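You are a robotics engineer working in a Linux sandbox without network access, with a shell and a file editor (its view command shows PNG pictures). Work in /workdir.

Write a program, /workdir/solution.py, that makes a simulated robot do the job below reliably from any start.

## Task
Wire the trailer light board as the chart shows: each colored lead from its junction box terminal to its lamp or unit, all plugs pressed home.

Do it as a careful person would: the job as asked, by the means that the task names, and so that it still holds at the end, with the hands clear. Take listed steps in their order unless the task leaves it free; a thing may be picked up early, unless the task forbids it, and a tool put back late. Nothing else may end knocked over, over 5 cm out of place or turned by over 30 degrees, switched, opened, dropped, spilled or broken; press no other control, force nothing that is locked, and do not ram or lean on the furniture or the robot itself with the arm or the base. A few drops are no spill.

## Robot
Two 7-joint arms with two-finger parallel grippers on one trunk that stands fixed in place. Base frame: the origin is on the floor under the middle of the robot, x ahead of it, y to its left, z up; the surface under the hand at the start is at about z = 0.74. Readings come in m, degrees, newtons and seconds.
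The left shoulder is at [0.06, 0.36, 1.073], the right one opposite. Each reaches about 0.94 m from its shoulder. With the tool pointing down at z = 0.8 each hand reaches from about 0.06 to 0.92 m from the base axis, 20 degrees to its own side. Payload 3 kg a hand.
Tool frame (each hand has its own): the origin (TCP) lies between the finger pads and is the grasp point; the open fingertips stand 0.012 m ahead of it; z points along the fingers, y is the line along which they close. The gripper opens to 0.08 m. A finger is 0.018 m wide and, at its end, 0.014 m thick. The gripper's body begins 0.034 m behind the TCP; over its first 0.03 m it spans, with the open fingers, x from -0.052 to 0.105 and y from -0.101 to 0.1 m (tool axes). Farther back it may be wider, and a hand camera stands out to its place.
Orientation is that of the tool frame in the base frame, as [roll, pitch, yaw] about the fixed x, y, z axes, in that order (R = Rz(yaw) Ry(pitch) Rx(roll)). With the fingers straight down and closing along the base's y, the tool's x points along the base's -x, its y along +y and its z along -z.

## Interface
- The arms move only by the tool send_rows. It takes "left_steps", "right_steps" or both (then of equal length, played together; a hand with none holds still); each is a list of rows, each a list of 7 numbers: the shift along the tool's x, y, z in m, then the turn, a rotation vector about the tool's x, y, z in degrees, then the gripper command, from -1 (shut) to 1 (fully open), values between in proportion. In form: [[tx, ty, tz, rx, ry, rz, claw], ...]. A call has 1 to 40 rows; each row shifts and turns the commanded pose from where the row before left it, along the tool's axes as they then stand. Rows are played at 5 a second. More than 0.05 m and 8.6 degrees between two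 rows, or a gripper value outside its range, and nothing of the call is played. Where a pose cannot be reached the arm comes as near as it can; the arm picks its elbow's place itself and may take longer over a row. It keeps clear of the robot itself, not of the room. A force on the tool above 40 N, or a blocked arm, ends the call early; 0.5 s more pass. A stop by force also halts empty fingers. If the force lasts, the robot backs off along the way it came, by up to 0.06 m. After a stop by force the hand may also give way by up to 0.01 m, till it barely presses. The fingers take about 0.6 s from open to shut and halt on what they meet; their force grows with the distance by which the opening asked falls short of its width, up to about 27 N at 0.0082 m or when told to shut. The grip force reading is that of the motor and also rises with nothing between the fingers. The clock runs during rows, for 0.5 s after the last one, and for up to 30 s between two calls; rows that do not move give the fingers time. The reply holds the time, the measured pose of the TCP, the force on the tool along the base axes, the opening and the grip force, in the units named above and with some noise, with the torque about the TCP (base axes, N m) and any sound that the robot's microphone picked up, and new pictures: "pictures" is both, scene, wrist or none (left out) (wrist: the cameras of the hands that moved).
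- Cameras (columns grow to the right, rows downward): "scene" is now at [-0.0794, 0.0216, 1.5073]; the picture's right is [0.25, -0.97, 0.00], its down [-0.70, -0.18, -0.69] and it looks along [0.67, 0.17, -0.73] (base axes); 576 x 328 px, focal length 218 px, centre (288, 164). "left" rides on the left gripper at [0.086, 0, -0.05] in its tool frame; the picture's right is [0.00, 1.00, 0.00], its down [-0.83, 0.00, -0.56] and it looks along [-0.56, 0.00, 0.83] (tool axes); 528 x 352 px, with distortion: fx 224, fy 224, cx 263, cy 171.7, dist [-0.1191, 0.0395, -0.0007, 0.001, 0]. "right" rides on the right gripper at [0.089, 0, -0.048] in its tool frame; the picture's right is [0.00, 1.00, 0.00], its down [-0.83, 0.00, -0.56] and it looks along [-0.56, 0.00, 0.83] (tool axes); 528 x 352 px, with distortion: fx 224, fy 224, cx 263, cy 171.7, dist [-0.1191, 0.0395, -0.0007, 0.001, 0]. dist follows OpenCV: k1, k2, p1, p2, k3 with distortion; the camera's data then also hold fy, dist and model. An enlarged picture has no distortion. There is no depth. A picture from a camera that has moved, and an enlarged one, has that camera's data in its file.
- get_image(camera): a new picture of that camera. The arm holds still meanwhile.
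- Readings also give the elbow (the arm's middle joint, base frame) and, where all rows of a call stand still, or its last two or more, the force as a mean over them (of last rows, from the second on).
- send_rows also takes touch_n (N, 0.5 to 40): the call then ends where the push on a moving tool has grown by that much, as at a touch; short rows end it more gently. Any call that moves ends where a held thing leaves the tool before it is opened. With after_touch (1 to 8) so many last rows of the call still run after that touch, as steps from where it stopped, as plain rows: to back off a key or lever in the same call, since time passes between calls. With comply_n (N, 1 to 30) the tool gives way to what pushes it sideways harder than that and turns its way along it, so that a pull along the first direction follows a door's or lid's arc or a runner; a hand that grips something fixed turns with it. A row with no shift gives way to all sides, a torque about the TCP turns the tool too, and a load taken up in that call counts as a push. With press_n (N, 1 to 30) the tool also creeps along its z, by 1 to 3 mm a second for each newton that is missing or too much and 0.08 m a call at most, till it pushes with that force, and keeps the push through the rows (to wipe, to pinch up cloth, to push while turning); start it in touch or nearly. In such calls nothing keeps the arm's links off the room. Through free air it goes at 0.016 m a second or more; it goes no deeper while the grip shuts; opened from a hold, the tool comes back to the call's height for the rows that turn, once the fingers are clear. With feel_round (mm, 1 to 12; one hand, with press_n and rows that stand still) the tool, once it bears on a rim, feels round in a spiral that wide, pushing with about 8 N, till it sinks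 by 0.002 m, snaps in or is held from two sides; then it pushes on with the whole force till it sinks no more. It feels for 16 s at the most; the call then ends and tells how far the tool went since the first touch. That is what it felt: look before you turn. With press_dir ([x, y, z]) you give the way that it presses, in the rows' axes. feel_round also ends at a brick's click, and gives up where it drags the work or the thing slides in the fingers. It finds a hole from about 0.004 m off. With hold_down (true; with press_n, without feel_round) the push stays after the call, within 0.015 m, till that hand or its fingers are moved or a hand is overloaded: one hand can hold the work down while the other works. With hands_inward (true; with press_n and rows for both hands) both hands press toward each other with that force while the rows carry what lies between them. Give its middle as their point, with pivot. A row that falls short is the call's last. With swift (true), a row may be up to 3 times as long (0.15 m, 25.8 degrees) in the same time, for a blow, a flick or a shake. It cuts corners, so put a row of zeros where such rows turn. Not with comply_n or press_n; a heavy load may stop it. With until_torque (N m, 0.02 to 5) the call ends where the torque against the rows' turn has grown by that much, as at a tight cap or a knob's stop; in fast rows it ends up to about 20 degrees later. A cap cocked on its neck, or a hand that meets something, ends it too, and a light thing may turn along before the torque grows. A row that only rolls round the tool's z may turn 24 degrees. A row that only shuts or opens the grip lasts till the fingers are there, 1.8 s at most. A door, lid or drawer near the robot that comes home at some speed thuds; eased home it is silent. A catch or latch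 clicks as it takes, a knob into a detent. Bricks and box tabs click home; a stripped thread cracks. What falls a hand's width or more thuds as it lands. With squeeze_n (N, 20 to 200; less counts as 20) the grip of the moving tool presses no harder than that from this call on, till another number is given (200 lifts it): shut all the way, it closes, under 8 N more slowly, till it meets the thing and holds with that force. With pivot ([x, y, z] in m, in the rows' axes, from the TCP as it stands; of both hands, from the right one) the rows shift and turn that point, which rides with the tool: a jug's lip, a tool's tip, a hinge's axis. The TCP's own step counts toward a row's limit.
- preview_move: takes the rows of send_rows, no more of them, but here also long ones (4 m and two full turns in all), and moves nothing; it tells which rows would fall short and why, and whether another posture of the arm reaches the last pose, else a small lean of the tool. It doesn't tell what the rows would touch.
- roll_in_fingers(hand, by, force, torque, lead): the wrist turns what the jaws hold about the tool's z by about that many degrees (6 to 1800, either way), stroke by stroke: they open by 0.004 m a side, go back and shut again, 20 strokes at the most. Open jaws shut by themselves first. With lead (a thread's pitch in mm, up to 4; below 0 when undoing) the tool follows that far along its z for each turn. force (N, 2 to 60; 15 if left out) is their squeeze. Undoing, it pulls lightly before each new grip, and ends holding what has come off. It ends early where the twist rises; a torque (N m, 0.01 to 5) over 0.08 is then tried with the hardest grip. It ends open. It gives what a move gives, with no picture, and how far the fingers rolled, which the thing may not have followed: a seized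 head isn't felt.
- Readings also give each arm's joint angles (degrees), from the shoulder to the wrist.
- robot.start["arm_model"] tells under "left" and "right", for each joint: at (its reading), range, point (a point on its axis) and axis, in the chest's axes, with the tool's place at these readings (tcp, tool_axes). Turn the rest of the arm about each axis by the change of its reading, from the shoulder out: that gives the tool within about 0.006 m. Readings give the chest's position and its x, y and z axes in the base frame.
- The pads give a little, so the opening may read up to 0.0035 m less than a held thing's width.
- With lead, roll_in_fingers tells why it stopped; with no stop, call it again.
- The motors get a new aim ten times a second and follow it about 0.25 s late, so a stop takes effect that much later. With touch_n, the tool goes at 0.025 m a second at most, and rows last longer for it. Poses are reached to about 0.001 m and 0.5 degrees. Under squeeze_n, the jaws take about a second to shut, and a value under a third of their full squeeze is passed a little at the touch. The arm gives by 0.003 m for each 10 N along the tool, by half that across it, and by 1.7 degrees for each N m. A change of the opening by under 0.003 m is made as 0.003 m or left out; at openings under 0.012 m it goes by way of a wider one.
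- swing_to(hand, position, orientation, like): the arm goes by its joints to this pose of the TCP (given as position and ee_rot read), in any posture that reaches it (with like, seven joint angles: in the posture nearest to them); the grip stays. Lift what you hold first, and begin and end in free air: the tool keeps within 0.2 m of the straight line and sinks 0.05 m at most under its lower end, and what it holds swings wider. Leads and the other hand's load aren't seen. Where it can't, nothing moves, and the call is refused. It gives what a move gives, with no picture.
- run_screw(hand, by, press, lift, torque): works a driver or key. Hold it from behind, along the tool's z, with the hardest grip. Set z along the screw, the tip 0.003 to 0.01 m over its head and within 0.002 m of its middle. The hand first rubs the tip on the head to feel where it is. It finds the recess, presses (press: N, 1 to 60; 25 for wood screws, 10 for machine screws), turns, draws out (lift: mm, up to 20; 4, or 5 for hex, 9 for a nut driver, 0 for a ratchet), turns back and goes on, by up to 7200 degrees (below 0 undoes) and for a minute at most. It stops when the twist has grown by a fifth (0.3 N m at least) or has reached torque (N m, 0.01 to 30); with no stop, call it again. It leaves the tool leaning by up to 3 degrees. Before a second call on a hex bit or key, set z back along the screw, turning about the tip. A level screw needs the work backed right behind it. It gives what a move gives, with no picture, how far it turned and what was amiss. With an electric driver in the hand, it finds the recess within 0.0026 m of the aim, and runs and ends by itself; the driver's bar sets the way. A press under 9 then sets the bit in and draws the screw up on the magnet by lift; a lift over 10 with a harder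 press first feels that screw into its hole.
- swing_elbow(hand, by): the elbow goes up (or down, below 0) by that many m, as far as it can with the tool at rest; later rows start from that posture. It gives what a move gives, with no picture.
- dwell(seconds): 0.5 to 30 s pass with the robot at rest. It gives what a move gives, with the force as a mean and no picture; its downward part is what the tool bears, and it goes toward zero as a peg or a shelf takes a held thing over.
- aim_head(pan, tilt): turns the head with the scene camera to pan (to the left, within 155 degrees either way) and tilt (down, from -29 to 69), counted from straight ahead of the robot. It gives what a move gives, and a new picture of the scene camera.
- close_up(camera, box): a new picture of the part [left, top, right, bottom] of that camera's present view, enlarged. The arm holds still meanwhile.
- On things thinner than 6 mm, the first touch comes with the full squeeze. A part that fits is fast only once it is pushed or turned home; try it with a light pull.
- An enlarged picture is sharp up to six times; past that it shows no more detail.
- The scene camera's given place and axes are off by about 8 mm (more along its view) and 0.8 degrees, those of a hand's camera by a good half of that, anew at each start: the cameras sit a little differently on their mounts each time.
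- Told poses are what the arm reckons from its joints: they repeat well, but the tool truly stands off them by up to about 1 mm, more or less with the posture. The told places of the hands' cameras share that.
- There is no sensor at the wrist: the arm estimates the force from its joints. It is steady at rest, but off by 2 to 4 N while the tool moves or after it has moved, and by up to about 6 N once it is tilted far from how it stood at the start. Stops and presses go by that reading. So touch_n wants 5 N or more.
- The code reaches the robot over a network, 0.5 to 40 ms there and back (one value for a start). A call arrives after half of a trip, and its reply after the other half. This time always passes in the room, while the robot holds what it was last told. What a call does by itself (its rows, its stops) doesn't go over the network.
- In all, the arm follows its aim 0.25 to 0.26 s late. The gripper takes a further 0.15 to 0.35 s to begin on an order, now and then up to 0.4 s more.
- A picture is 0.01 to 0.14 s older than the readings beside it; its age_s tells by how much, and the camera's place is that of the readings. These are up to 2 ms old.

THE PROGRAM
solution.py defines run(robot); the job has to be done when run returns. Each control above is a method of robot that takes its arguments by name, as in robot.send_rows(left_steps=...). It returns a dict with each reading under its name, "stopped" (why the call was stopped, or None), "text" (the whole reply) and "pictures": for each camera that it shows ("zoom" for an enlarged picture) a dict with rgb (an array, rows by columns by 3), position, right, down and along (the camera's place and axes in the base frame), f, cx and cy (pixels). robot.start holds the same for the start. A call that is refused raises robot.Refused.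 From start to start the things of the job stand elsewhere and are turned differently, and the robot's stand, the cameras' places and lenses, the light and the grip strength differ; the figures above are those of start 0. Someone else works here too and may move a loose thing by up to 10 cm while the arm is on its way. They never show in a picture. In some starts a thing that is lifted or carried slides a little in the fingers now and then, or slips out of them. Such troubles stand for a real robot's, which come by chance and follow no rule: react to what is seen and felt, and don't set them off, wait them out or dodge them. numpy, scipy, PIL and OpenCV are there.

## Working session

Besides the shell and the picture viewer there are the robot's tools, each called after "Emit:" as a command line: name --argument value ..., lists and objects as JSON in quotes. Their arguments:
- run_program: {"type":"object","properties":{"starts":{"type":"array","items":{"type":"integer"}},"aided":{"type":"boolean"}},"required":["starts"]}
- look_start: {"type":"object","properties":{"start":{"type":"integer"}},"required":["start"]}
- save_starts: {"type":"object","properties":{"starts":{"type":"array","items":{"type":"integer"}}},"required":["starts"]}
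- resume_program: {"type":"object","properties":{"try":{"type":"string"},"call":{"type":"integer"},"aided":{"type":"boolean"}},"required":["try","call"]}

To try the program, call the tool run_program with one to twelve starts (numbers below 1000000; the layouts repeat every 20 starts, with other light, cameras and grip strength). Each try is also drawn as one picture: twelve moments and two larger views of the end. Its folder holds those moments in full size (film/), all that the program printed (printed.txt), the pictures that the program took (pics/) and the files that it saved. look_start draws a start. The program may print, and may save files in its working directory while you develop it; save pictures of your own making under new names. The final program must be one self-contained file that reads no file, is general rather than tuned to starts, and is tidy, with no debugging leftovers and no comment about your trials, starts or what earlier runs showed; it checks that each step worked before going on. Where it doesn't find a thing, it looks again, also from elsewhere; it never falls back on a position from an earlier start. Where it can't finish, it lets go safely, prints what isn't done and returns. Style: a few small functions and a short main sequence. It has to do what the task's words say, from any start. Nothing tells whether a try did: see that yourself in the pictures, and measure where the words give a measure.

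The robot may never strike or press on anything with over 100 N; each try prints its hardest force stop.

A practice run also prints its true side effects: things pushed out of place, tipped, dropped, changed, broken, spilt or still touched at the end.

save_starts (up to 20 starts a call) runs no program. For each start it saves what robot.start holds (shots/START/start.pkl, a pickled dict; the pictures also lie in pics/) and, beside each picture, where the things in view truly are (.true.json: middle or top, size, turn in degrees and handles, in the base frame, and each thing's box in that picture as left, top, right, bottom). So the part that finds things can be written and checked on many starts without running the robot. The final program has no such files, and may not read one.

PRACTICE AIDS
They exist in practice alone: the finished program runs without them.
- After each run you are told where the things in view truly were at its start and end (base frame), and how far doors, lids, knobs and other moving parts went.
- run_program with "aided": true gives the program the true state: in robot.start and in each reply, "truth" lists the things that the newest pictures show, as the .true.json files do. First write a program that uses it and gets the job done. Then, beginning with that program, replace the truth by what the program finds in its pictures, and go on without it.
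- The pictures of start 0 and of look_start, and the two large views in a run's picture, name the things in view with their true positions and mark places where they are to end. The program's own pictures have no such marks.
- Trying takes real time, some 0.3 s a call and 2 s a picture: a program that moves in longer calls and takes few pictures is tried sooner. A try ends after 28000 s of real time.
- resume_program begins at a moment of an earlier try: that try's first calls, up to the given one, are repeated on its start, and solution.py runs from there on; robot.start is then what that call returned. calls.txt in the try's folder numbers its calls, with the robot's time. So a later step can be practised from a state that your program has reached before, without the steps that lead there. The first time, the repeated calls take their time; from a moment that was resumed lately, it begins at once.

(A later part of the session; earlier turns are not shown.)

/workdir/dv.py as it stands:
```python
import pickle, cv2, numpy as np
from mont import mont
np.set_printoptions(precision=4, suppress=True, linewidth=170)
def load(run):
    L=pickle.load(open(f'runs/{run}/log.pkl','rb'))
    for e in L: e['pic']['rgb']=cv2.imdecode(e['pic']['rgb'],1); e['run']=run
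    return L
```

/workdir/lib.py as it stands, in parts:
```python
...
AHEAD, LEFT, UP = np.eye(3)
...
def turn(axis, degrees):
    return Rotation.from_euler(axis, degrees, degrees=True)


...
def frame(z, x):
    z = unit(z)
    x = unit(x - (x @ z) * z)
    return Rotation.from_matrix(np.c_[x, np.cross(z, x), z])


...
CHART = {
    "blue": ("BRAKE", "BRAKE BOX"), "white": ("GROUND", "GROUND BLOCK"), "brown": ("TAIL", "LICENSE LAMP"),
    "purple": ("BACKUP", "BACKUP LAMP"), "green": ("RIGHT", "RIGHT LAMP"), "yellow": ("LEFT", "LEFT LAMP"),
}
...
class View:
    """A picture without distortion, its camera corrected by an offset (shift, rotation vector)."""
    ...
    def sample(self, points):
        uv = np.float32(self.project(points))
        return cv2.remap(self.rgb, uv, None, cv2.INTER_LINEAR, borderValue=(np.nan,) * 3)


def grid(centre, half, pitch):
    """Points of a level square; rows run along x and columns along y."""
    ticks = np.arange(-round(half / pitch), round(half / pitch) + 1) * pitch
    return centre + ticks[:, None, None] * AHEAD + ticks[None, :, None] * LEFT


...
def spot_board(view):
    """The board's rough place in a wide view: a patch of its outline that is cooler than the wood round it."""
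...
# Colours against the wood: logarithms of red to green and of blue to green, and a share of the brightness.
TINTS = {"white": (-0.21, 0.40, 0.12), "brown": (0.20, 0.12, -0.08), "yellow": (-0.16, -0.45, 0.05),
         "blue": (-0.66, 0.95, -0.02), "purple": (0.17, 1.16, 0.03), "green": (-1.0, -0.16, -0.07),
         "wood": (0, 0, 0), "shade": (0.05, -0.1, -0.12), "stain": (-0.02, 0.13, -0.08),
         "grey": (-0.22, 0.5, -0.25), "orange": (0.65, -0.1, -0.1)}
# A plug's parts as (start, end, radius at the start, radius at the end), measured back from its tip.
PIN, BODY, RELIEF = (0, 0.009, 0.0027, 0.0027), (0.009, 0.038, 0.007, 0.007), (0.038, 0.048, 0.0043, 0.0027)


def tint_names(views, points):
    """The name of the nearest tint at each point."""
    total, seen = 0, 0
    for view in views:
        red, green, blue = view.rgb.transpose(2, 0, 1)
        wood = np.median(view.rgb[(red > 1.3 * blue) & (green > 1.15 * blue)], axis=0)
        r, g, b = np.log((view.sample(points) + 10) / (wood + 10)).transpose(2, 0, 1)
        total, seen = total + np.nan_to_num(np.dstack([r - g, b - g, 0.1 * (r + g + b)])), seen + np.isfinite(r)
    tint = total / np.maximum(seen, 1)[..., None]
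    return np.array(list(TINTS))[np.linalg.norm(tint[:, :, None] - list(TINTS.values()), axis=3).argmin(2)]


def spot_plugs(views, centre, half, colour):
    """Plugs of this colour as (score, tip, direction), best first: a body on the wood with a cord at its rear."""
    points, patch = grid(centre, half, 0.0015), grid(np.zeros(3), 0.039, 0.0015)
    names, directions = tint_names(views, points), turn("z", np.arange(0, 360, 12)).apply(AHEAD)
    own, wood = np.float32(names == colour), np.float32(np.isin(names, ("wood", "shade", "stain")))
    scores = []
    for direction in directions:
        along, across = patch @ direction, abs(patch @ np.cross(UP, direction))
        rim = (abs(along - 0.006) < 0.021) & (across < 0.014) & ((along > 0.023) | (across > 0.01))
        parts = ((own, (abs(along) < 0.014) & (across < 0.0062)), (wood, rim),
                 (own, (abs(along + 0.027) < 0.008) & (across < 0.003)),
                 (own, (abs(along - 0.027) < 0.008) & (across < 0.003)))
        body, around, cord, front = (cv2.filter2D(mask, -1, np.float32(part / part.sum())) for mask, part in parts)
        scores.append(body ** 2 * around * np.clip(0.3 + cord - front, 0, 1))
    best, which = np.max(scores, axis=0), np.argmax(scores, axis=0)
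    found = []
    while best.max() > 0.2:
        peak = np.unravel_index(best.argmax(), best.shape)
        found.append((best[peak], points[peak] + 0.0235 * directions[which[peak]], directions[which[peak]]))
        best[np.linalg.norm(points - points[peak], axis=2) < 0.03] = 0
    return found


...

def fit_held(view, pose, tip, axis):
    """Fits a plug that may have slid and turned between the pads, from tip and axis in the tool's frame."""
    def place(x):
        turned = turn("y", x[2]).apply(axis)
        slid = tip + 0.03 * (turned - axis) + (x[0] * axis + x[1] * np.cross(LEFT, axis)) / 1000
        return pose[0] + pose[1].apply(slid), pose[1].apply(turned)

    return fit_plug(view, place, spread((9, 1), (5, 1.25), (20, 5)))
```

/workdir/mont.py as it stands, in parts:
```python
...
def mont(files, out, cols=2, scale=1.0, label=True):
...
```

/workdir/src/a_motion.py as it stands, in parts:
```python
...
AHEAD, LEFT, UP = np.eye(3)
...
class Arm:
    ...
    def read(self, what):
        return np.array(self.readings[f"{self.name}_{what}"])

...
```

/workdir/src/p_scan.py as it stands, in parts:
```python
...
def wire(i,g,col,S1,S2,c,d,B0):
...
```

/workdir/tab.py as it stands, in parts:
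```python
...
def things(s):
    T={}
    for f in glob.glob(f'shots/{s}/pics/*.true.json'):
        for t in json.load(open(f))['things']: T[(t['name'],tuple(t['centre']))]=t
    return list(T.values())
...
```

View /workdir/start0/pics/000_scene.png

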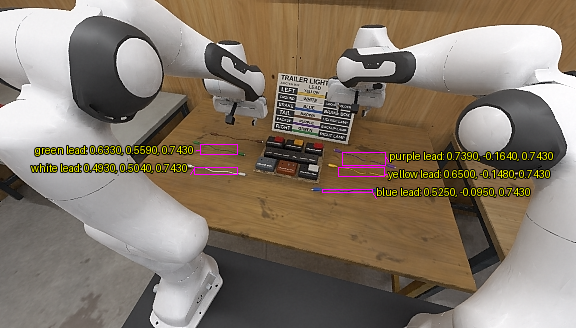

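```bash
cd /workdir; ls runs/012_start0 runs/012_start0/film | head -60; cat runs/012_start0/printed.txt | head -70; ls view | head -80; nproc; free -g
```

```text
runs/012_start0:
calls.txt
film
film.png
log.pkl
pics
printed.txt
solution.py

runs/012_start0/film:
00_0s.png
01_25s.png
02_46s.png
03_77s.png
04_100s.png
05_126s.png
06_160s.png
07_201s.png
08_252s.png
09_331s.png
10_411s.png
11_508s.png
[0.65  0.196 0.782 0.   ]
left [0.6544 0.1797 0.7817 0.1699] [-0.0028 -0.0001 -0.005   0.0052 -0.0052  0.0076]
   ! t 37.3 right err [-0.0136 -0.0034 -0.0044] F [ 0.2 -0.6  0.9] q [ 38.4  70.5  24.7  25.1 -23.9  94.6   7. ] ['right hand out of reach, approached as far as the arm can: row 7 (row 7: the arm is stretched; short by 0.014 m and 5.0 degrees)']
right [0.6547 0.1802 0.7819 0.164 ] [-0.0013  0.0087 -0.0025 -0.0062  0.0059  0.0018]
== blue left 2 46.8
pick right blue [ 0.555 -0.222  0.747] [ 0.1736 -0.9848  0.    ] 90 q [  9.   18.5   4.8 134.8  -2.7  26.5 -84.2]
   taken 0.0128 [-0.1  2.  -0.6] [ 4.1 -2.4  1.1] qi [ 36.6  -9.9  15.6 143.8  88.3  17.5 -22.7] qg [  41.2  -18.3   -6.7  153.    67.6   36.8 -109. ]
   laid [0.473 0.072 0.749] [-0.2419 -0.9703  0.    ] 81 from [ 0.0743 -0.1673 -0.0504]
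pick right blue [0.473 0.072 0.749] [-0.2419 -0.9703  0.    ] 81 q [ 29.1  28.5  16.2 119.  -13.9  34.1 -20.7]
   ! t 93.3 right err [ 0.0009 -0.0003 -0.003 ] F [3.1 1.1 1.6] q [-14.7  59.8  57.5  97.2  -9.2  24.3 -65.2] []
   above: centre off [-0.0015 -0.001   0.0002] tilt 0 tcp off [-0.0009 -0.0003  0.    ] q [  1.   31.2  12.5 114.5  10.   33.3 -87. ]
   ! t 97.0 left err [-0.0004  0.0004  0.0033] F [-4.  -0.2  6.3] q [  1.3  33.5  12.3 114.2   9.7  30.8 -86.8] []
     push [ 0.0004  0.0001 -0.0038] [-4.6  0.2  4.8]
   ! t 98.3 left err [0.0004 0.0003 0.0014] F [-5.   1.1  9.4] q [  1.4  34.   12.1 114.    9.6  30.6 -86.7] []
     push [ 0.0008 -0.0001 -0.0071] [-5.6  1.5  7.9]
   ! t 99.6 left err [0.0003 0.0009 0.0033] F [-5.   2.6 16.5] q [  1.3  34.3  12.3 114.    9.7  30.  -86.9] ['heard: snap']
     push [ 0.0011  0.0002 -0.0094] [-5.6  3.  15. ]
   ! t 100.7 left err [ 0.     -0.0004 -0.004 ] F [-1.9  1.8  8.3] q [  1.3  34.2  12.3 114.1   9.6  30.  -86.8] []
     eased [ 0.0011  0.0002 -0.0094] [-1.6  2.1  4.7] SNAP
   after (array([0.655, 0.201, 0.796]), array([-0.1219, -0.9925,  0.    ]), 2) [0.6545 0.201  0.7818]
   taken 0.0132 [1.  3.1 0.2] [ 2.7 -2.4  0.1] qi [ -2.5   8.4  13.5 135.9  76.8  39.  -48.6] qg [ -5.2  54.4  55.  103.6  -9.   14.5 -56.2]
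   above: centre off [0.0008 0.0003 0.0002] tilt 1 tcp off [0.0002 0.0001 0.0001] q [ 10.8  18.   -4.2 141.5  -0.1   8.6   6.8]
     push [ 0.     -0.0001 -0.0039] [-2.3  0.   4.9]
   ! t 133.6 left err [-0.0003 -0.0001  0.0017] F [-3.5  0.2 11.3] q [ 10.8  21.6  -4.1 140.7   0.2   5.7   7.3] []
     push [ 0.0002 -0.0002 -0.0069] [-3.9  0.5  9.9]
   ! t 134.9 left err [-0.      0.0001  0.0023] F [-6.1  2.2 16.5] q [ 10.5  22.2  -3.8 140.6   0.3   5.1   7.2] ['heard: snap']
     push [ 0.0007 -0.0001 -0.0096] [-6.5  2.5 15.1]
   ! t 136.1 left err [ 0.0004  0.0001 -0.0041] F [-3.4  1.6  8.4] q [ 10.5  22.1  -3.8 140.6   0.4   5.2   7.1] []
     eased [ 0.0007 -0.     -0.0096] [-2.1  1.6  2.8] SNAP
   after (array([0.576, 0.304, 0.797]), array([-0.866, -0.5  ,  0.   ]), 1) [0.5752 0.3037 0.7818]
== white left 2 143.5
pick left white [0.486 0.635 0.747] [-0.0698  0.9976  0.    ] 90 q [ -12.6   19.9  -19.9  134.4   15.1   27.5 -130.8]
   ! t 160.0 left err [-0.0003  0.0009  0.003 ] F [ 0.3 -0.2 -0.3] q [ 22.3   7.8  32.1 117.6  -4.7  55.7 -33. ] []
pick right white [ 0.413 -0.074  0.747] [ 0.0872 -0.9962 -0.    ] 90 q [ 23.3  10.   14.2 149.6  -6.8  20.8 -46.3]
   taken 0.0132 [ 0.4 -0.4  0.6] [ 2.7 -0.5  0. ] qi [ 37.4  -9.9  15.2 144.   85.7  16.7 -20.4] qg [  37.8  -18.3   -3.4  152.9   68.8   37.8 -109.9]
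   laid [0.473 0.074 0.751] [-0.4848 -0.8746  0.    ] 71 from [ 0.0734 -0.1656 -0.0491]
pick right white [0.473 0.074 0.751] [-0.4848 -0.8746  0.    ] 71 q [ 30.4  28.2  15.4 119.3 -12.5  33.9  -6.6]
   above: centre off [-0.0004 -0.001   0.0002] tilt 1 tcp off [ 0.0003 -0.0006 -0.0004] q [  0.   30.1   9.6 115.7  12.5  33.9 -92. ]
     push [ 0.0005  0.0003 -0.0047] [-1.   1.8  5.9]
   ! t 222.5 left err [0.     0.0004 0.0024] F [-3.   1.8 10.5] q [ -0.4  32.7  10.  115.7  12.8  30.7 -93. ] []
     push [ 0.0005  0.0002 -0.0067] [-2.8  1.8  9.7]
   ! t 223.8 left err [0.0003 0.0006 0.0014] F [-3.2  3.  14.3] q [ -0.5  33.2  10.1 115.5  12.8  30.4 -93.1] ['heard: snap']
     push [ 0.0008  0.0003 -0.0104] [-3.   3.  13.5]
   ! t 224.9 left err [ 0.     -0.0004 -0.0036] F [-0.9  2.8  7.7] q [ -0.5  33.1  10.1 115.6  12.8  30.4 -93.1] []
     eased [ 0.0008  0.0003 -0.0104] [1.3 3.  2.6] SNAP
   after (array([0.655, 0.243, 0.797]), array([ 0.1392, -0.9903,  0.    ]), 1) [0.6544 0.243  0.7818]
   taken 0.0132 [-0.4  1.2  5.3] [ 5.1 -1.1 -1.9] qi [ -4.2   7.7   9.4 136.4  73.3  43.4 -49.8] qg [  0.8  58.2  53.5  95.9 -14.6  16.3 -50.4]
   above: centre off [ 0.0015  0.0003 -0.0008] tilt 2 tcp off [ 0.0002  0.0003 -0.0001] q [ 22.5  20.2  -5.8 137.   -8.1  11.5  24.7]
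   ! t 256.0 left err [ 0.0002 -0.0002  0.0057] F [-4.   0.9 14.1] q [ 22.7  22.8  -6.  136.5  -8.2   9.4  25.1] []
     push [ 0.001   0.0003 -0.0006] [-3.3  0.8 14.5]
   ! t 257.1 left err [ 0.001  -0.0004  0.0017] F [-2.7  2.7 17.6] q [ 22.4  22.9  -5.8 136.2  -8.    9.4  25. ] []
     push [ 0.0022 -0.0001 -0.0006] [-2.   2.6 18. ]
   ! t 258.2 left err [ 0.0006 -0.0001  0.002 ] F [-2.5  1.4 21.2] q [ 22.5  23.1  -5.9 136.1  -8.    9.2  25.1] []
     push [ 0.0031 -0.0002 -0.0011] [-1.8  1.3 21.6]
   ! t 259.4 left err [-0.0002  0.0006 -0.0027] F [-1.8  1.2 14.6] q [ 22.4  24.   -5.8 136.   -8.    8.4  25. ] []
     push [ 0.0032  0.0004 -0.007 ] [-1.1  1.1 15. ]
   ! t 260.7 left err [-0.0001 -0.0004  0.005 ] F [-7.   2.6 25.3] q [ 22.4  24.1  -5.8 135.8  -8.    8.5  25. ] []
     push [ 0.0037 -0.     -0.0073] [-6.3  2.5 25.7]
   ! t 261.8 left err [-0.0004  0.      0.0019] F [-5.7  2.  29. ] q [ 22.4  24.2  -5.9 135.9  -8.    8.1  25.1] []
     push [ 0.0035 -0.     -0.0074] [-5.   1.9 29.4]
   ! t 262.9 left err [ 0.0009  0.     -0.0085] F [ 3.1 -0.7  8.9] q [ 22.5  24.1  -5.9 136.   -8.    8.1  25.1] []
     eased [ 0.0031  0.0001 -0.0073] [ 4.  -0.7  5.9] NO SNAP
   after (array([0.578, 0.204, 0.801]), array([-0.7193, -0.6947,  0.    ]), 4) [0.5755 0.2037 0.7818]
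== brown left 2 270.8
pick left brown [0.732 0.633 0.747] [-0.0175  0.9998  0.    ] 90 q [ -21.3   48.8   -2.3   80.5    2.6   50.5 -113.6]
pick right brown [ 0.425 -0.072  0.747] [-0.0698 -0.9976 -0.    ] 90 q [ 23.1   9.9  14.3 149.7  -7.3  20.5 -46. ]
   taken 0.0132 [-0.1 -0.5  1.8] [2.6 0.2 1.4] qi [ 37.7  -9.9  14.9 144.1  87.7  16.8 -22.5] qg [  40.7  -18.2   -5.9  153.1   68.    36.7 -109.3]
   laid [0.478 0.076 0.751] [ 0.682  -0.7314 -0.    ] 70 from [ 0.0794 -0.1624 -0.0479]
pick right brown [0.478 0.076 0.751] [ 0.6947 -0.7193 -0.    ] 70 q [ 23.   31.7  22.1 114.9 -20.2  36.8 -74.5]
   above: centre off [ 0.0004  0.001  -0.0008] tilt 2 tcp off [ 0.001   0.0007 -0.001 ] q [  4.7  32.7  12.6 112.4   9.   32.6 -82.3]
a.png
b.png
dets.pkl
leads.png
scenes0.png
scenes1.png
2
               total        used        free      shared  buff/cache   available
Mem:               3           0           3           0           0           3
Swap:              0           0           0
```

View /workdir/runs/012_start0/film.png

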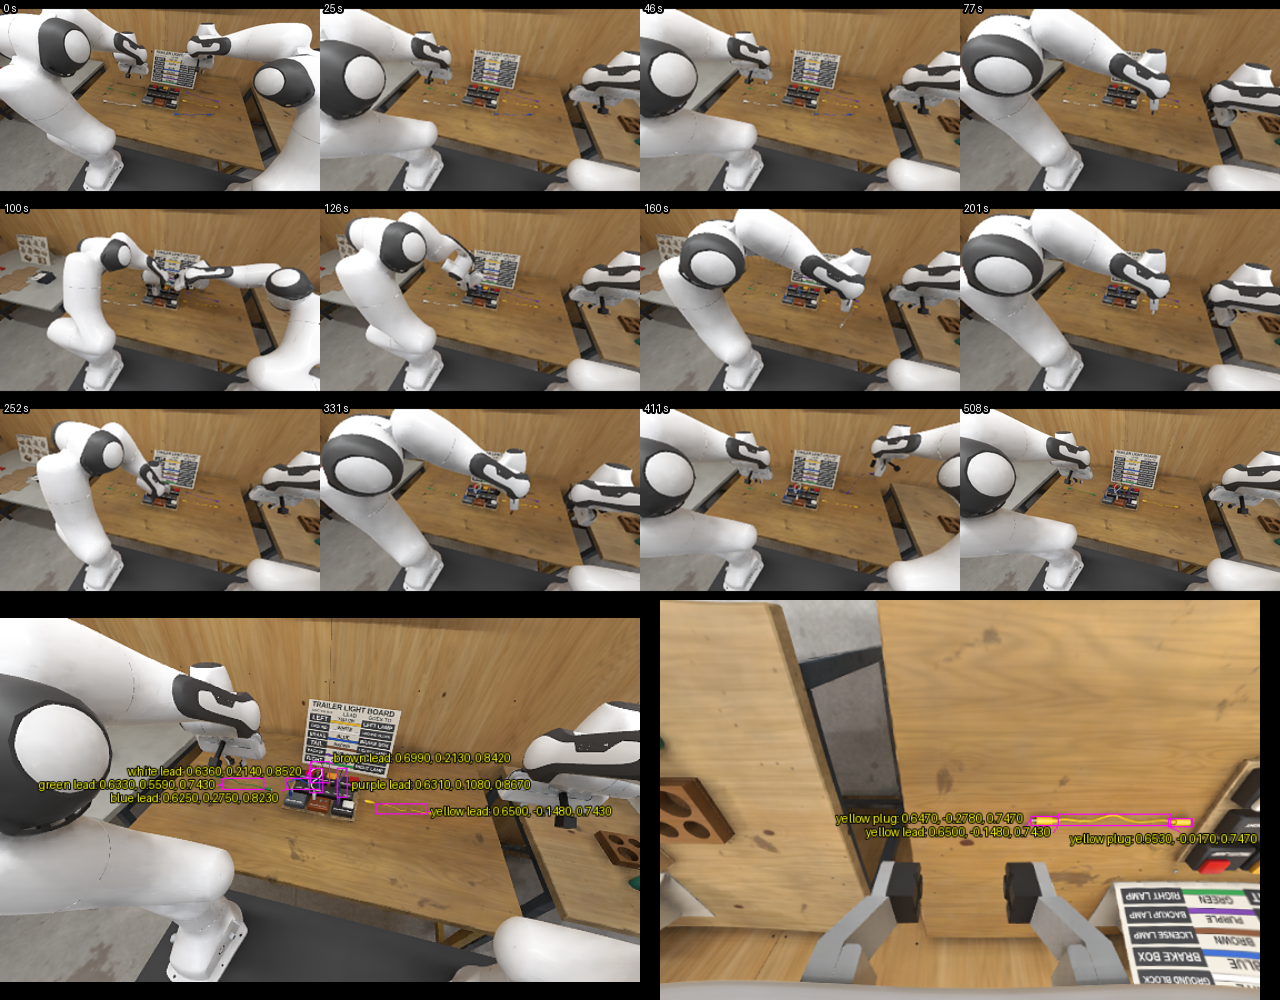

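```bash
cd /workdir; cat > t_show.py <<'E'
import sys
from dv import *
run,tag=sys.argv[1:3]
L=[e for e in load(run) if e['tag'] in tag.split(',')]
fs=[]
import os; os.makedirs('view/tmp',exist_ok=True)
for k,e in enumerate(L[int(sys.argv[3]) if len(sys.argv)>3 else 0:][:12]):
    f=f'view/tmp/{k}.png'; cv2.imwrite(f,e['pic']['rgb'][:,:,::-1]); fs.append(f)
mont(fs,'view/a.png',4,0.7)
E
python3 t_show.py 012_start0 after; cat mont.py
```

```text
import sys, cv2, numpy as np
def mont(files, out, cols=2, scale=1.0, label=True):
    ims=[cv2.imread(f) if isinstance(f,str) else f for f in files]
    ims=[cv2.resize(i,None,fx=scale,fy=scale,interpolation=cv2.INTER_CUBIC if scale>1 else cv2.INTER_AREA) for i in ims]
    H=max(i.shape[0] for i in ims); W=max(i.shape[1] for i in ims)
    rows=(len(ims)+cols-1)//cols
    M=np.zeros((rows*H,cols*W,3),np.uint8)
    for k,i in enumerate(ims):
        if label and isinstance(files[k],str):
            cv2.putText(i,files[k].split('/')[-1][:-4],(3,14),0,0.5,(0,255,255),1)
        M[k//cols*H:k//cols*H+i.shape[0],k%cols*W:k%cols*W+i.shape[1]]=i
    cv2.imwrite(out,M)
if __name__=='__main__':
    mont(sys.argv[4:],sys.argv[1],int(sys.argv[2]),float(sys.argv[3]))
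```

View /workdir/view/a.png

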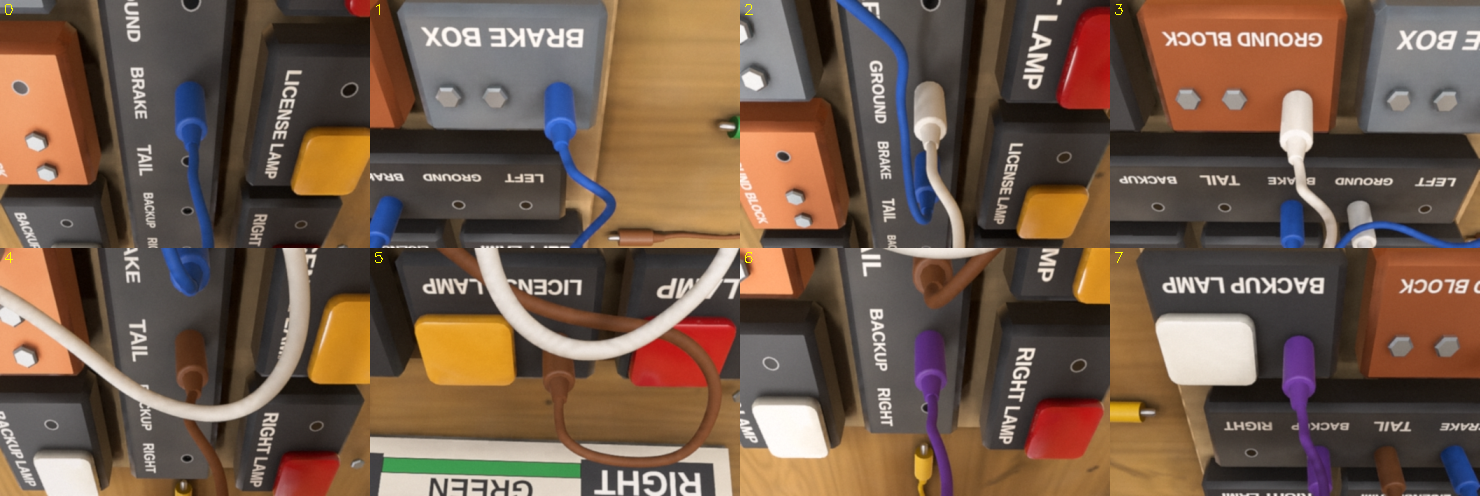

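```bash
cd /workdir; ls shots; ls shots/0 shots/0/pics 2>/dev/null; cat tab.py; python3 - <<'E'
import json,glob
f=sorted(glob.glob('shots/1/**/*scene*.true.json',recursive=True))[0]
print(open(f).read()[:1500])
E
```

```text
0
1
10
11
12
13
14
15
16
17
18
19
2
3
4
5
6
7
8
9
shots/0:
pics
start.pkl

shots/0/pics:
000_left.json
000_left.png
000_left.true.json
000_right.json
000_right.png
000_right.true.json
000_scene.json
000_scene.png
000_scene.true.json
import json,glob,numpy as np
B=[(.6544,.18),(.63,-.02),(.70,.02),(.62,.02),(.62,.08),(.62,.14),(.65,.02),(.65,.08),(.62,.07),(.65,.13),(.68,.06),(.758,.176),(.61,.08),(.67,.19),(.62,0),(.63,.03),(.68,.04),(.73,.12),(.63,.17),(.62,.09)]
def things(s):
    T={}
    for f in glob.glob(f'shots/{s}/pics/*.true.json'):
        for t in json.load(open(f))['things']: T[(t['name'],tuple(t['centre']))]=t
    return list(T.values())
if __name__=='__main__':
    names=set()
    for s in range(20):
        T=things(s); names|={t['name'] for t in T}
        line=f'{s:2d} '
        for col in ('brown','green','white','purple','yellow','blue'):
            P=[t for t in T if t['name']==col+' plug']
            P.sort(key=lambda t:abs(t['centre'][1]-B[s][1]))
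            o=''
            for t in P:
                c=np.array(t['centre'][:2]); a=np.radians(t['yaw']); c=c+0.013*np.array([-np.sin(a),np.cos(a)])
                r=min(np.hypot(c[0]-.06,c[1]-.36),np.hypot(c[0]-.06,c[1]+.36))
                o+='(%+.2f %+.2f r%.2f)'%(c[0]-B[s][0],c[1]-B[s][1],r)
            line+=col[:2]+o.ljust(38) if col in('brown','purple') else ''
        print(line,[ (t['name'],t['centre'],t.get('yaw'),t.get('size')) for t in T if 'plug' not in t['name'] and 'lead' not in t['name']])
    print(names)
{"time_s": 0.0, "things": [{"name": "yellow lead", "centre": [0.515, -0.341, 0.743], "corners": [[0.506, -0.45, 0.747], [0.506, -0.45, 0.747], [0.524, -0.233, 0.747], [0.524, -0.233, 0.747]], "top_z": 0.747, "box": [332, 176, 383, 180]}, {"name": "yellow plug", "centre": [0.525, -0.211, 0.747], "size": [0.014, 0.014, 0.048], "yaw": -2.0, "tilt": 90, "foot_top_z": [0.74, 0.754], "box": [321, 174, 332, 178]}, {"name": "white lead", "centre": [0.562, 0.306, 0.743], "corners": [[0.55, 0.414, 0.747], [0.574, 0.198, 0.747], [0.574, 0.198, 0.747], [0.55, 0.414, 0.747]], "top_z": 0.747, "box": [180, 171, 231, 179]}, {"name": "white plug", "centre": [0.547, 0.436, 0.747], "size": [0.014, 0.014, 0.048], "yaw": 7.0, "tilt": 90, "foot_top_z": [0.739, 0.755], "box": [168, 177, 180, 181]}, {"name": "white plug", "centre": [0.576, 0.176, 0.747], "size": [0.014, 0.014, 0.048], "yaw": -174.0, "tilt": 90, "foot_top_z": [0.739, 0.755]}, {"name": "blue lead", "centre": [0.56, -0.357, 0.743], "corners": [[0.553, -0.466, 0.747], [0.553, -0.466, 0.747], [0.567, -0.248, 0.747], [0.567, -0.248, 0.747]], "top_z": 0.747, "box": [334, 168, 382, 171]}, {"name": "blue plug", "centre": [0.568, -0.227, 0.747], "size": [0.014, 0.014, 0.048], "yaw": 0.0, "tilt": 90, "foot_top_z":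 [0.74, 0.754]}, {"name": "blue plug", "centre": [0.552, -0.488, 0.747], "size": [0.014, 0.014, 0.048], "yaw": 174.0, "tilt": 90, "foot_top_z": [0.74, 0.754]}, {"name": "brown lead", "centre": [0.766, 0.251, 0.743], "corners": [[0.728
```

```bash
cd /workdir; grep -h "^left" runs/01[23]_*/printed.txt | cut -c1-42; cat src/a_motion.py src/b_see.py src/c_plug.py > lib.py; cat > t_reach.py <<'E'
from lib import *
import pickle,glob
B=[]
for s in range(20):
    st=pickle.load(open(f'shots/{s}/start.pkl','rb'))
    b=spot_board(View(st['pictures']['scene']))
    B.append(b)
    print(s,b.round(3),st['chest position'] if 'chest position' in st else '')
E
python3 t_reach.py
```

```text
left [0.6544 0.1797 0.7817 0.1699] [-0.002
left [ 0.7047  0.0299  0.7817 -0.0538] [-0
left [ 0.6553 -0.0189  0.7815  0.1298] [-0
left [ 0.6563  0.0801  0.7818 -0.2296] [ 0
left [ 0.6549  0.1299  0.7823 -0.2115] [ 0
left [0.7041 0.0299 0.782  0.0175] [ 0.003
left [0.7558 0.1802 0.7819 0.0122] [ 0.002
left [0.7044 0.1811 0.7817 0.2419] [-0.001
left [ 0.656  -0.0192  0.7824  0.2588] [ 0
left [0.655  0.0307 0.7806 0.164 ] [-0.001
left [ 0.7058  0.0296  0.7828 -0.0284] [-0
left [ 0.6546  0.1788  0.783  -0.4686] [-0
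0 [0.65  0.196 0.782] [-0.0002, 0.0001, 1.073]
1 [ 0.634 -0.02   0.782] [0.0002, -0.0001, 1.073]
2 [0.698 0.024 0.782] [0.0002, -0.0001, 1.073]
3 [0.622 0.028 0.782] [0.0001, 0.0, 1.0729]
4 [0.622 0.076 0.782] [-0.0, 0.0002, 1.0729]
5 [0.622 0.144 0.782] [-0.0001, 0.0002, 1.073]
6 [0.65  0.024 0.782] [0.0001, -0.0001, 1.0731]
7 [0.65  0.088 0.782] [-0.0002, -0.0001, 1.0729]
8 [0.618 0.076 0.782] [0.0, -0.0001, 1.073]
9 [0.654 0.132 0.782] [0.0001, -0.0002, 1.073]
10 [0.682 0.056 0.782] [-0.0002, -0.0, 1.0729]
11 [0.758 0.176 0.782] [-0.0002, -0.0001, 1.0729]
12 [0.614 0.08  0.782] [-0.0001, -0.0001, 1.073]
13 [0.67  0.188 0.782] [-0.0, -0.0002, 1.073]
14 [ 0.618 -0.004  0.782] [-0.0002, -0.0, 1.073]
15 [0.634 0.032 0.782] [-0.0, -0.0, 1.0728]
16 [0.682 0.044 0.782] [0.0001, -0.0002, 1.0729]
17 [0.73  0.128 0.782] [0.0002, 0.0001, 1.073]
18 [0.634 0.172 0.782] [-0.0001, -0.0001, 1.073]
19 [0.622 0.092 0.782] [-0.0001, 0.0, 1.0733]
```

```bash
cd /workdir; cat > t_reach.py <<'E'
from lib import *
from tab import things
import pickle
np.set_printoptions(precision=3,suppress=True)
def stretch(side,p,rot):
    z=rot.apply(UP); w=p-0.207*z-[0.06,0.36*side,1.073]
    return np.hypot(w@z,np.linalg.norm(np.cross(w,z))-0.088)
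for s in range(20):
    st=pickle.load(open(f'shots/{s}/start.pkl','rb'))
    b=spot_board(View(st['pictures']['scene'])); b[0]=.655+.05*np.ceil((b[0]-.655-.006)/.05); b[1]=-.02+.05*round((b[1]+.02)/.05)
    T=things(s)
    for col in ('brown','purple','green'):
        P=[t for t in T if t['name']==col+' plug']; P.sort(key=lambda t:-abs(t['centre'][1]-b[1]))
        o=[]
        for k,t in enumerate(P):
            c=np.array(t['centre']); d=turn('z',t['yaw']).apply(LEFT); out=np.sign(c[1]-b[1]); outer=abs(c[1]-b[1])>0.33
            d*=np.sign(d[1])*out*(1 if outer else -1)
            p=c+0.013*d; p[2]=0.7537
            o.append((p[:2]-b[:2],d[:2],round(stretch(out,p,frame(-UP,d)),3)))
        if o and max(x[2] for x in o)>0.66: print(s,b[:2],col,o)
E
python3 t_reach.py
```

```text
0 [0.655 0.18 ] purple [(array([ 0.059, -0.486]), array([-0.225, -0.974]), np.float64(0.579)), (array([ 0.109, -0.202]), array([0.122, 0.993]), np.float64(0.702))]
1 [ 0.655 -0.02 ] brown [(array([0.06 , 0.405]), array([-0.358,  0.934]), np.float64(0.579)), (array([0.159, 0.136]), array([ 0.326, -0.946]), np.float64(0.714))]
1 [ 0.655 -0.02 ] purple [(array([ 0.155, -0.499]), array([ 0.156, -0.988]), np.float64(0.688)), (array([ 0.094, -0.218]), array([-0.259,  0.966]), np.float64(0.622))]
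2 [0.705 0.03 ] brown [(array([0.106, 0.513]), array([0.191, 0.982]), np.float64(0.695)), (array([0.049, 0.231]), array([-0.208, -0.978]), np.float64(0.623))]
4 [0.655 0.08 ] brown [(array([0.054, 0.481]), array([-0.309,  0.951]), np.float64(0.602)), (array([0.142, 0.208]), array([ 0.292, -0.956]), np.float64(0.662))]
6 [0.655 0.03 ] brown [(array([0.151, 0.501]), array([0.139, 0.99 ]), np.float64(0.686)), (array([0.108, 0.216]), array([-0.156, -0.988]), np.float64(0.634))]
6 [0.655 0.03 ] purple [(array([ 0.205, -0.471]), array([ 0.276, -0.961]), np.float64(0.724)), (array([ 0.11, -0.2 ]), array([-0.375,  0.927]), np.float64(0.652))]
8 [0.655 0.08 ] purple [(array([ 0.106, -0.491]), array([-0.242, -0.97 ]), np.float64(0.625)), (array([ 0.157, -0.207]), array([0.122, 0.993]), np.float64(0.708))]
9 [0.655 0.13 ] brown [(array([0.144, 0.482]), array([0.242, 0.97 ]), np.float64(0.702)), (array([0.069, 0.204]), array([-0.276, -0.961]), np.float64(0.588))]
10 [0.705 0.08 ] brown [(array([0.147, 0.306]), array([ 0.052, -0.999]), np.float64(0.713)), (array([0.154, 0.044]), array([ 0.017, -1.   ]), np.float64(0.754))]
11 [0.755 0.18 ] brown [(array([0.054, 0.498]), array([-0.208,  0.978]), np.float64(0.735)), (array([0.11 , 0.216]), array([ 0.191, -0.982]), np.float64(0.727))]
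11 [0.755 0.18 ] purple [(array([ 0.005, -0.47 ]), array([-0.035, -0.999]), np.float64(0.625)), (array([-0.002, -0.183]), array([-0.07 ,  0.998]), np.float64(0.701))]
13 [0.705 0.18 ] brown [(array([0.097, 0.513]), array([0.156, 0.988]), np.float64(0.734)), (array([0.046, 0.229]), array([-0.191, -0.982]), np.float64(0.615))]
13 [0.705 0.18 ] purple [(array([-0.084, -0.487]), array([-0.438, -0.899]), np.float64(0.489)), (array([ 0.027, -0.222]), array([0.342, 0.94 ]), np.float64(0.665))]
14 [ 0.655 -0.02 ] brown [(array([0.028, 0.396]), array([-0.358,  0.934]), np.float64(0.547)), (array([0.148, 0.135]), array([ 0.407, -0.914]), np.float64(0.704))]
16 [0.705 0.03 ] brown [(array([0.089, 0.488]), array([-0.017,  1.   ]), np.float64(0.672)), (array([0.092, 0.2  ]), array([-0., -1.]), np.float64(0.67))]
16 [0.705 0.03 ] purple [(array([ 0.048, -0.43 ]), array([-0.454, -0.891]), np.float64(0.617)), (array([ 0.165, -0.166]), array([0.358, 0.934]), np.float64(0.76))]
17 [0.755 0.13 ] brown [(array([0.035, 0.506]), array([-0.191,  0.982]), np.float64(0.701)), (array([0.085, 0.222]), array([ 0.156, -0.988]), np.float64(0.701))]
17 [0.755 0.13 ] purple [(array([ 0.086, -0.486]), array([-0.07 , -0.998]), np.float64(0.702)), (array([ 0.091, -0.198]), array([-0.035,  0.999]), np.float64(0.758))]
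18 [0.655 0.18 ] brown [(array([0.179, 0.465]), array([0.191, 0.982]), np.float64(0.746)), (array([0.119, 0.183]), array([-0.225, -0.974]), np.float64(0.636))]
18 [0.655 0.18 ] purple [(array([ 0.064, -0.493]), array([-0.191, -0.982]), np.float64(0.583)), (array([ 0.099, -0.207]), array([0.07 , 0.998]), np.float64(0.691))]
19 [0.655 0.08 ] brown [(array([0.142, 0.49 ]), array([0.087, 0.996]), np.float64(0.688)), (array([0.113, 0.204]), array([-0.122, -0.993]), np.float64(0.634))]
```

```bash
cd /workdir; cat > t_map.py <<'E'
from lib import *
from dv import *
import glob
runs=[r.split('/')[1] for r in sorted(glob.glob('runs/01[23]_*'))]
ims=[]
for run in runs:
    L=load(run); row=[]
    for a in ('left','right'):
        E=[e for e in L if e['tag']=='scan' and e['arm']==a]
        P=grid(E[0]['centre'],0.33,0.002)
        im=np.nanmean([View(e['pic'],e['offset']).sample(P) for e in E],0)
        row.append(np.nan_to_num(im)[::-1,::-1,::-1].astype(np.uint8))
    im=np.hstack(row).copy(); cv2.putText(im,run,(3,14),0,0.5,(0,255,255),1); ims.append(im)
mont(ims,'view/a.png',3,0.9)
E
python3 t_map.py 2>/dev/null
```

```text
(no output)
```

View /workdir/view/a.png

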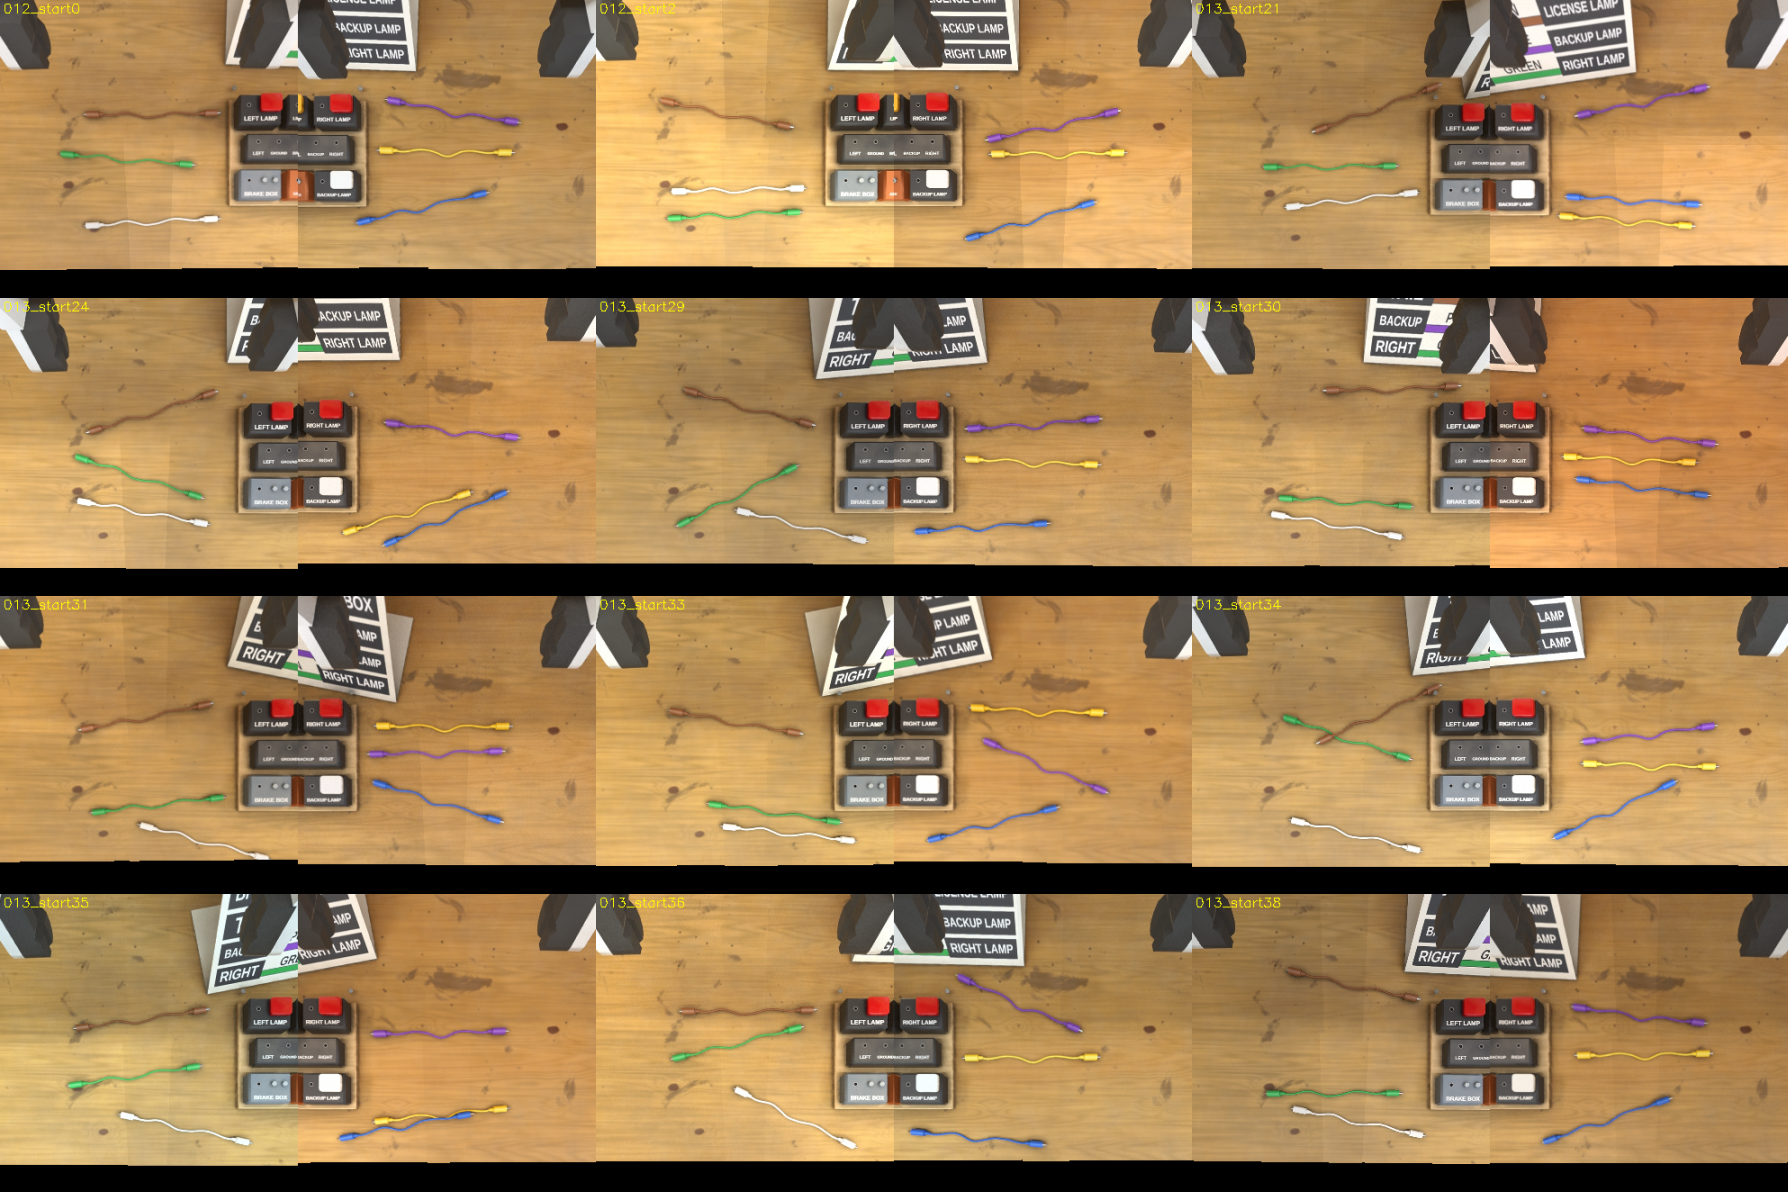

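```bash
cd /workdir
python3 - <<'E'
import re
s=open('src/c_plug.py').read()
a=s.index('TINTS = {'); b=s.index("# A plug's parts")
s=s[:a]+'''TINTS = {
    "white": [(-0.21, 0.40, 0.12)], "blue": [(-0.66, 0.95, -0.02)],
    "purple": [(0.17, 1.16, 0.03)], "green": [(-1.0, -0.16, -0.07)],
    "brown": [(0.12, 0.16, -0.05), (0.17, 0.07, -0.09), (0.06, 0.24, 0), (0.22, 0.02, -0.14)],
    "yellow": [(-0.13, -0.47, 0.04), (-0.20, -0.23, 0.08), (-0.06, -0.75, -0.01)],
    "wood": [(0, 0, 0), (0.05, -0.1, -0.12), (-0.02, 0.13, -0.08), (0.04, -0.06, -0.07), (-0.01, 0.08, -0.07)],
    "other": [(-0.22, 0.5, -0.25), (0.65, -0.1, -0.1)],
}
'''+s[b:]
a=s.index('def tint_names'); b=s.index('    scores = []')
s=s[:a]+'''def colour_map(views, centre, half):
    """The points of a level square, and the name of the nearest tint at each."""
    points, total, seen = grid(centre, half, 0.0015), 0, 0
    for view in views:
        red, green, blue = view.rgb.transpose(2, 0, 1)
        wood = np.median(view.rgb[(red > 1.3 * blue) & (green > 1.15 * blue)], axis=0)
        r, g, b = np.log((view.sample(points) + 10) / (wood + 10)).transpose(2, 0, 1)
        total, seen = total + np.nan_to_num(np.dstack([r - g, b - g, 0.1 * (r + g + b)])), seen + np.isfinite(r)
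    tint = total / np.maximum(seen, 1)[..., None]
    gaps = [np.linalg.norm(tint[:, :, None] - samples, axis=3).min(2) for samples in TINTS.values()]
    return points, np.array(list(TINTS))[np.argmin(gaps, axis=0)]


def spot_plugs(points, names, colour):
    """Plugs of this colour as (score, tip, direction), best first: a body on the wood with a cord at its rear."""
    patch, directions = grid(np.zeros(3), 0.039, 0.0015), turn("z", np.arange(0, 360, 12)).apply(AHEAD)
    own, wood = np.float32(names == colour), np.float32(names == "wood")
'''+s[b:]
a=s.index('def fit_held')
s=s[:a].rstrip()+'\n'
open('src/c_plug.py','w').write(s)
E
cat src/a_motion.py src/b_see.py src/c_plug.py > lib.py
cat > t_spot.py <<'E'
from lib import *
from dv import *
import glob,time
runs=[r.split('/')[1] for r in sorted(glob.glob('runs/01[23]_*'))]
for run in runs:
    L=load(run); line=run[4:]+' '
    t0=time.time(); M=[]
    for a in ('left','right'):
        E=[e for e in L if e['tag']=='scan' and e['arm']==a]
        M.append(colour_map([View(e['pic'],e['offset']) for e in E],E[0]['centre'],0.33))
    B=(M[0][0][220,220]+M[1][0][220,220])/2-[0.02*(run[2]=='3'),0,0]
    for col in CHART:
        F=[f for m in M for f in spot_plugs(*m,col)]
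        F=[f for f in F if not ((abs(f[1][1]-B[1])<0.15 and f[1][0]-B[0]>-0.14) or (abs(f[1][1]-B[1])<0.25 and f[1][0]-B[0]>0.13))]
        F.sort(key=lambda f:-f[0])
        line+='%s %s| '%(col[:2],' '.join('%.2f'%f[0] for f in F[:4]))
    print(line,round(time.time()-t0,1))
E
python3 t_spot.py
```

```text
start0 bl 0.94 0.76| wh 1.00 0.97 0.72 0.59| br 1.00 0.99 0.30 0.29| pu 1.00 0.95 0.22| gr 0.98 0.87| ye 1.00 1.00 0.42 0.32|  14.6
start2 bl 0.96 0.90| wh 1.00 0.86 0.72 0.60| br 1.00 0.97 0.26 0.23| pu 1.00 0.97 0.21 0.21| gr 0.90 0.84| ye 1.00 0.99 0.36 0.33|  15.0
start21 bl 0.99 0.88| wh 1.00 1.00 0.73 0.59| br 0.99 0.22| pu 0.96 0.95 0.25 0.21| gr 0.92 0.80| ye 1.00 0.99 0.27 0.27|  14.6
start24 bl 0.86 0.79| wh 0.93 0.92 0.63 0.52| br 1.00 0.22 0.22| pu 1.00 1.00 0.23 0.20| gr 0.96 0.94| ye 1.00 0.99 0.25 0.24|  14.6
start29 bl 0.96 0.94| wh 0.99 0.92| br 1.00 0.98 0.22 0.22| pu 1.00 0.99 0.26 0.23| gr 0.90 0.87| ye 1.00 0.99 0.34 0.28|  15.1
start30 bl 0.97 0.96| wh 0.99 0.91 0.74 0.61| br 0.98 0.26 0.20| pu 1.00 1.00 0.21| gr 0.94 0.93| ye 1.00 1.00 0.34 0.32|  15.2
start31 bl 0.99 0.86| wh 0.99 0.78 0.73 0.71| br 1.00 0.95 0.22| pu 0.99 0.98 0.21| gr 0.93 0.93| ye 1.00 0.99 0.37 0.34|  14.3
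start33 bl 0.90 0.85| wh 1.00 1.00 0.76 0.59| br 0.99 0.97 0.26| pu 0.96 0.91 0.23| gr 0.99 0.87| ye 1.00 0.99 0.38 0.37|  14.4
start34 bl 0.83 0.78| wh 0.92 0.87 0.60 0.59| br 0.75 0.22| pu 1.00 0.99 0.21| gr 0.99 0.96| ye 1.00 0.99 0.35 0.29|  14.5
start35 bl 0.83 0.60| wh 0.92 0.86 0.73 0.60| br 1.00 0.97| pu 0.98 0.95 0.26 0.25| gr 0.90 0.89| ye 1.00 0.97 0.26 0.22|  15.3
start36 bl 0.95 0.94| wh 0.98 0.90 0.73 0.51| br 1.00 1.00 0.28 0.21| pu 0.97| gr 0.96 0.82| ye 1.00 1.00 0.35 0.28|  14.2
start38 bl 0.94 0.90| wh 0.91 0.89 0.57 0.37| br 1.00 1.00 0.26 0.21| pu 1.00 0.97 0.22 0.21| gr 0.87 0.79| ye 1.00 1.00 0.36 0.30|  14.3
```

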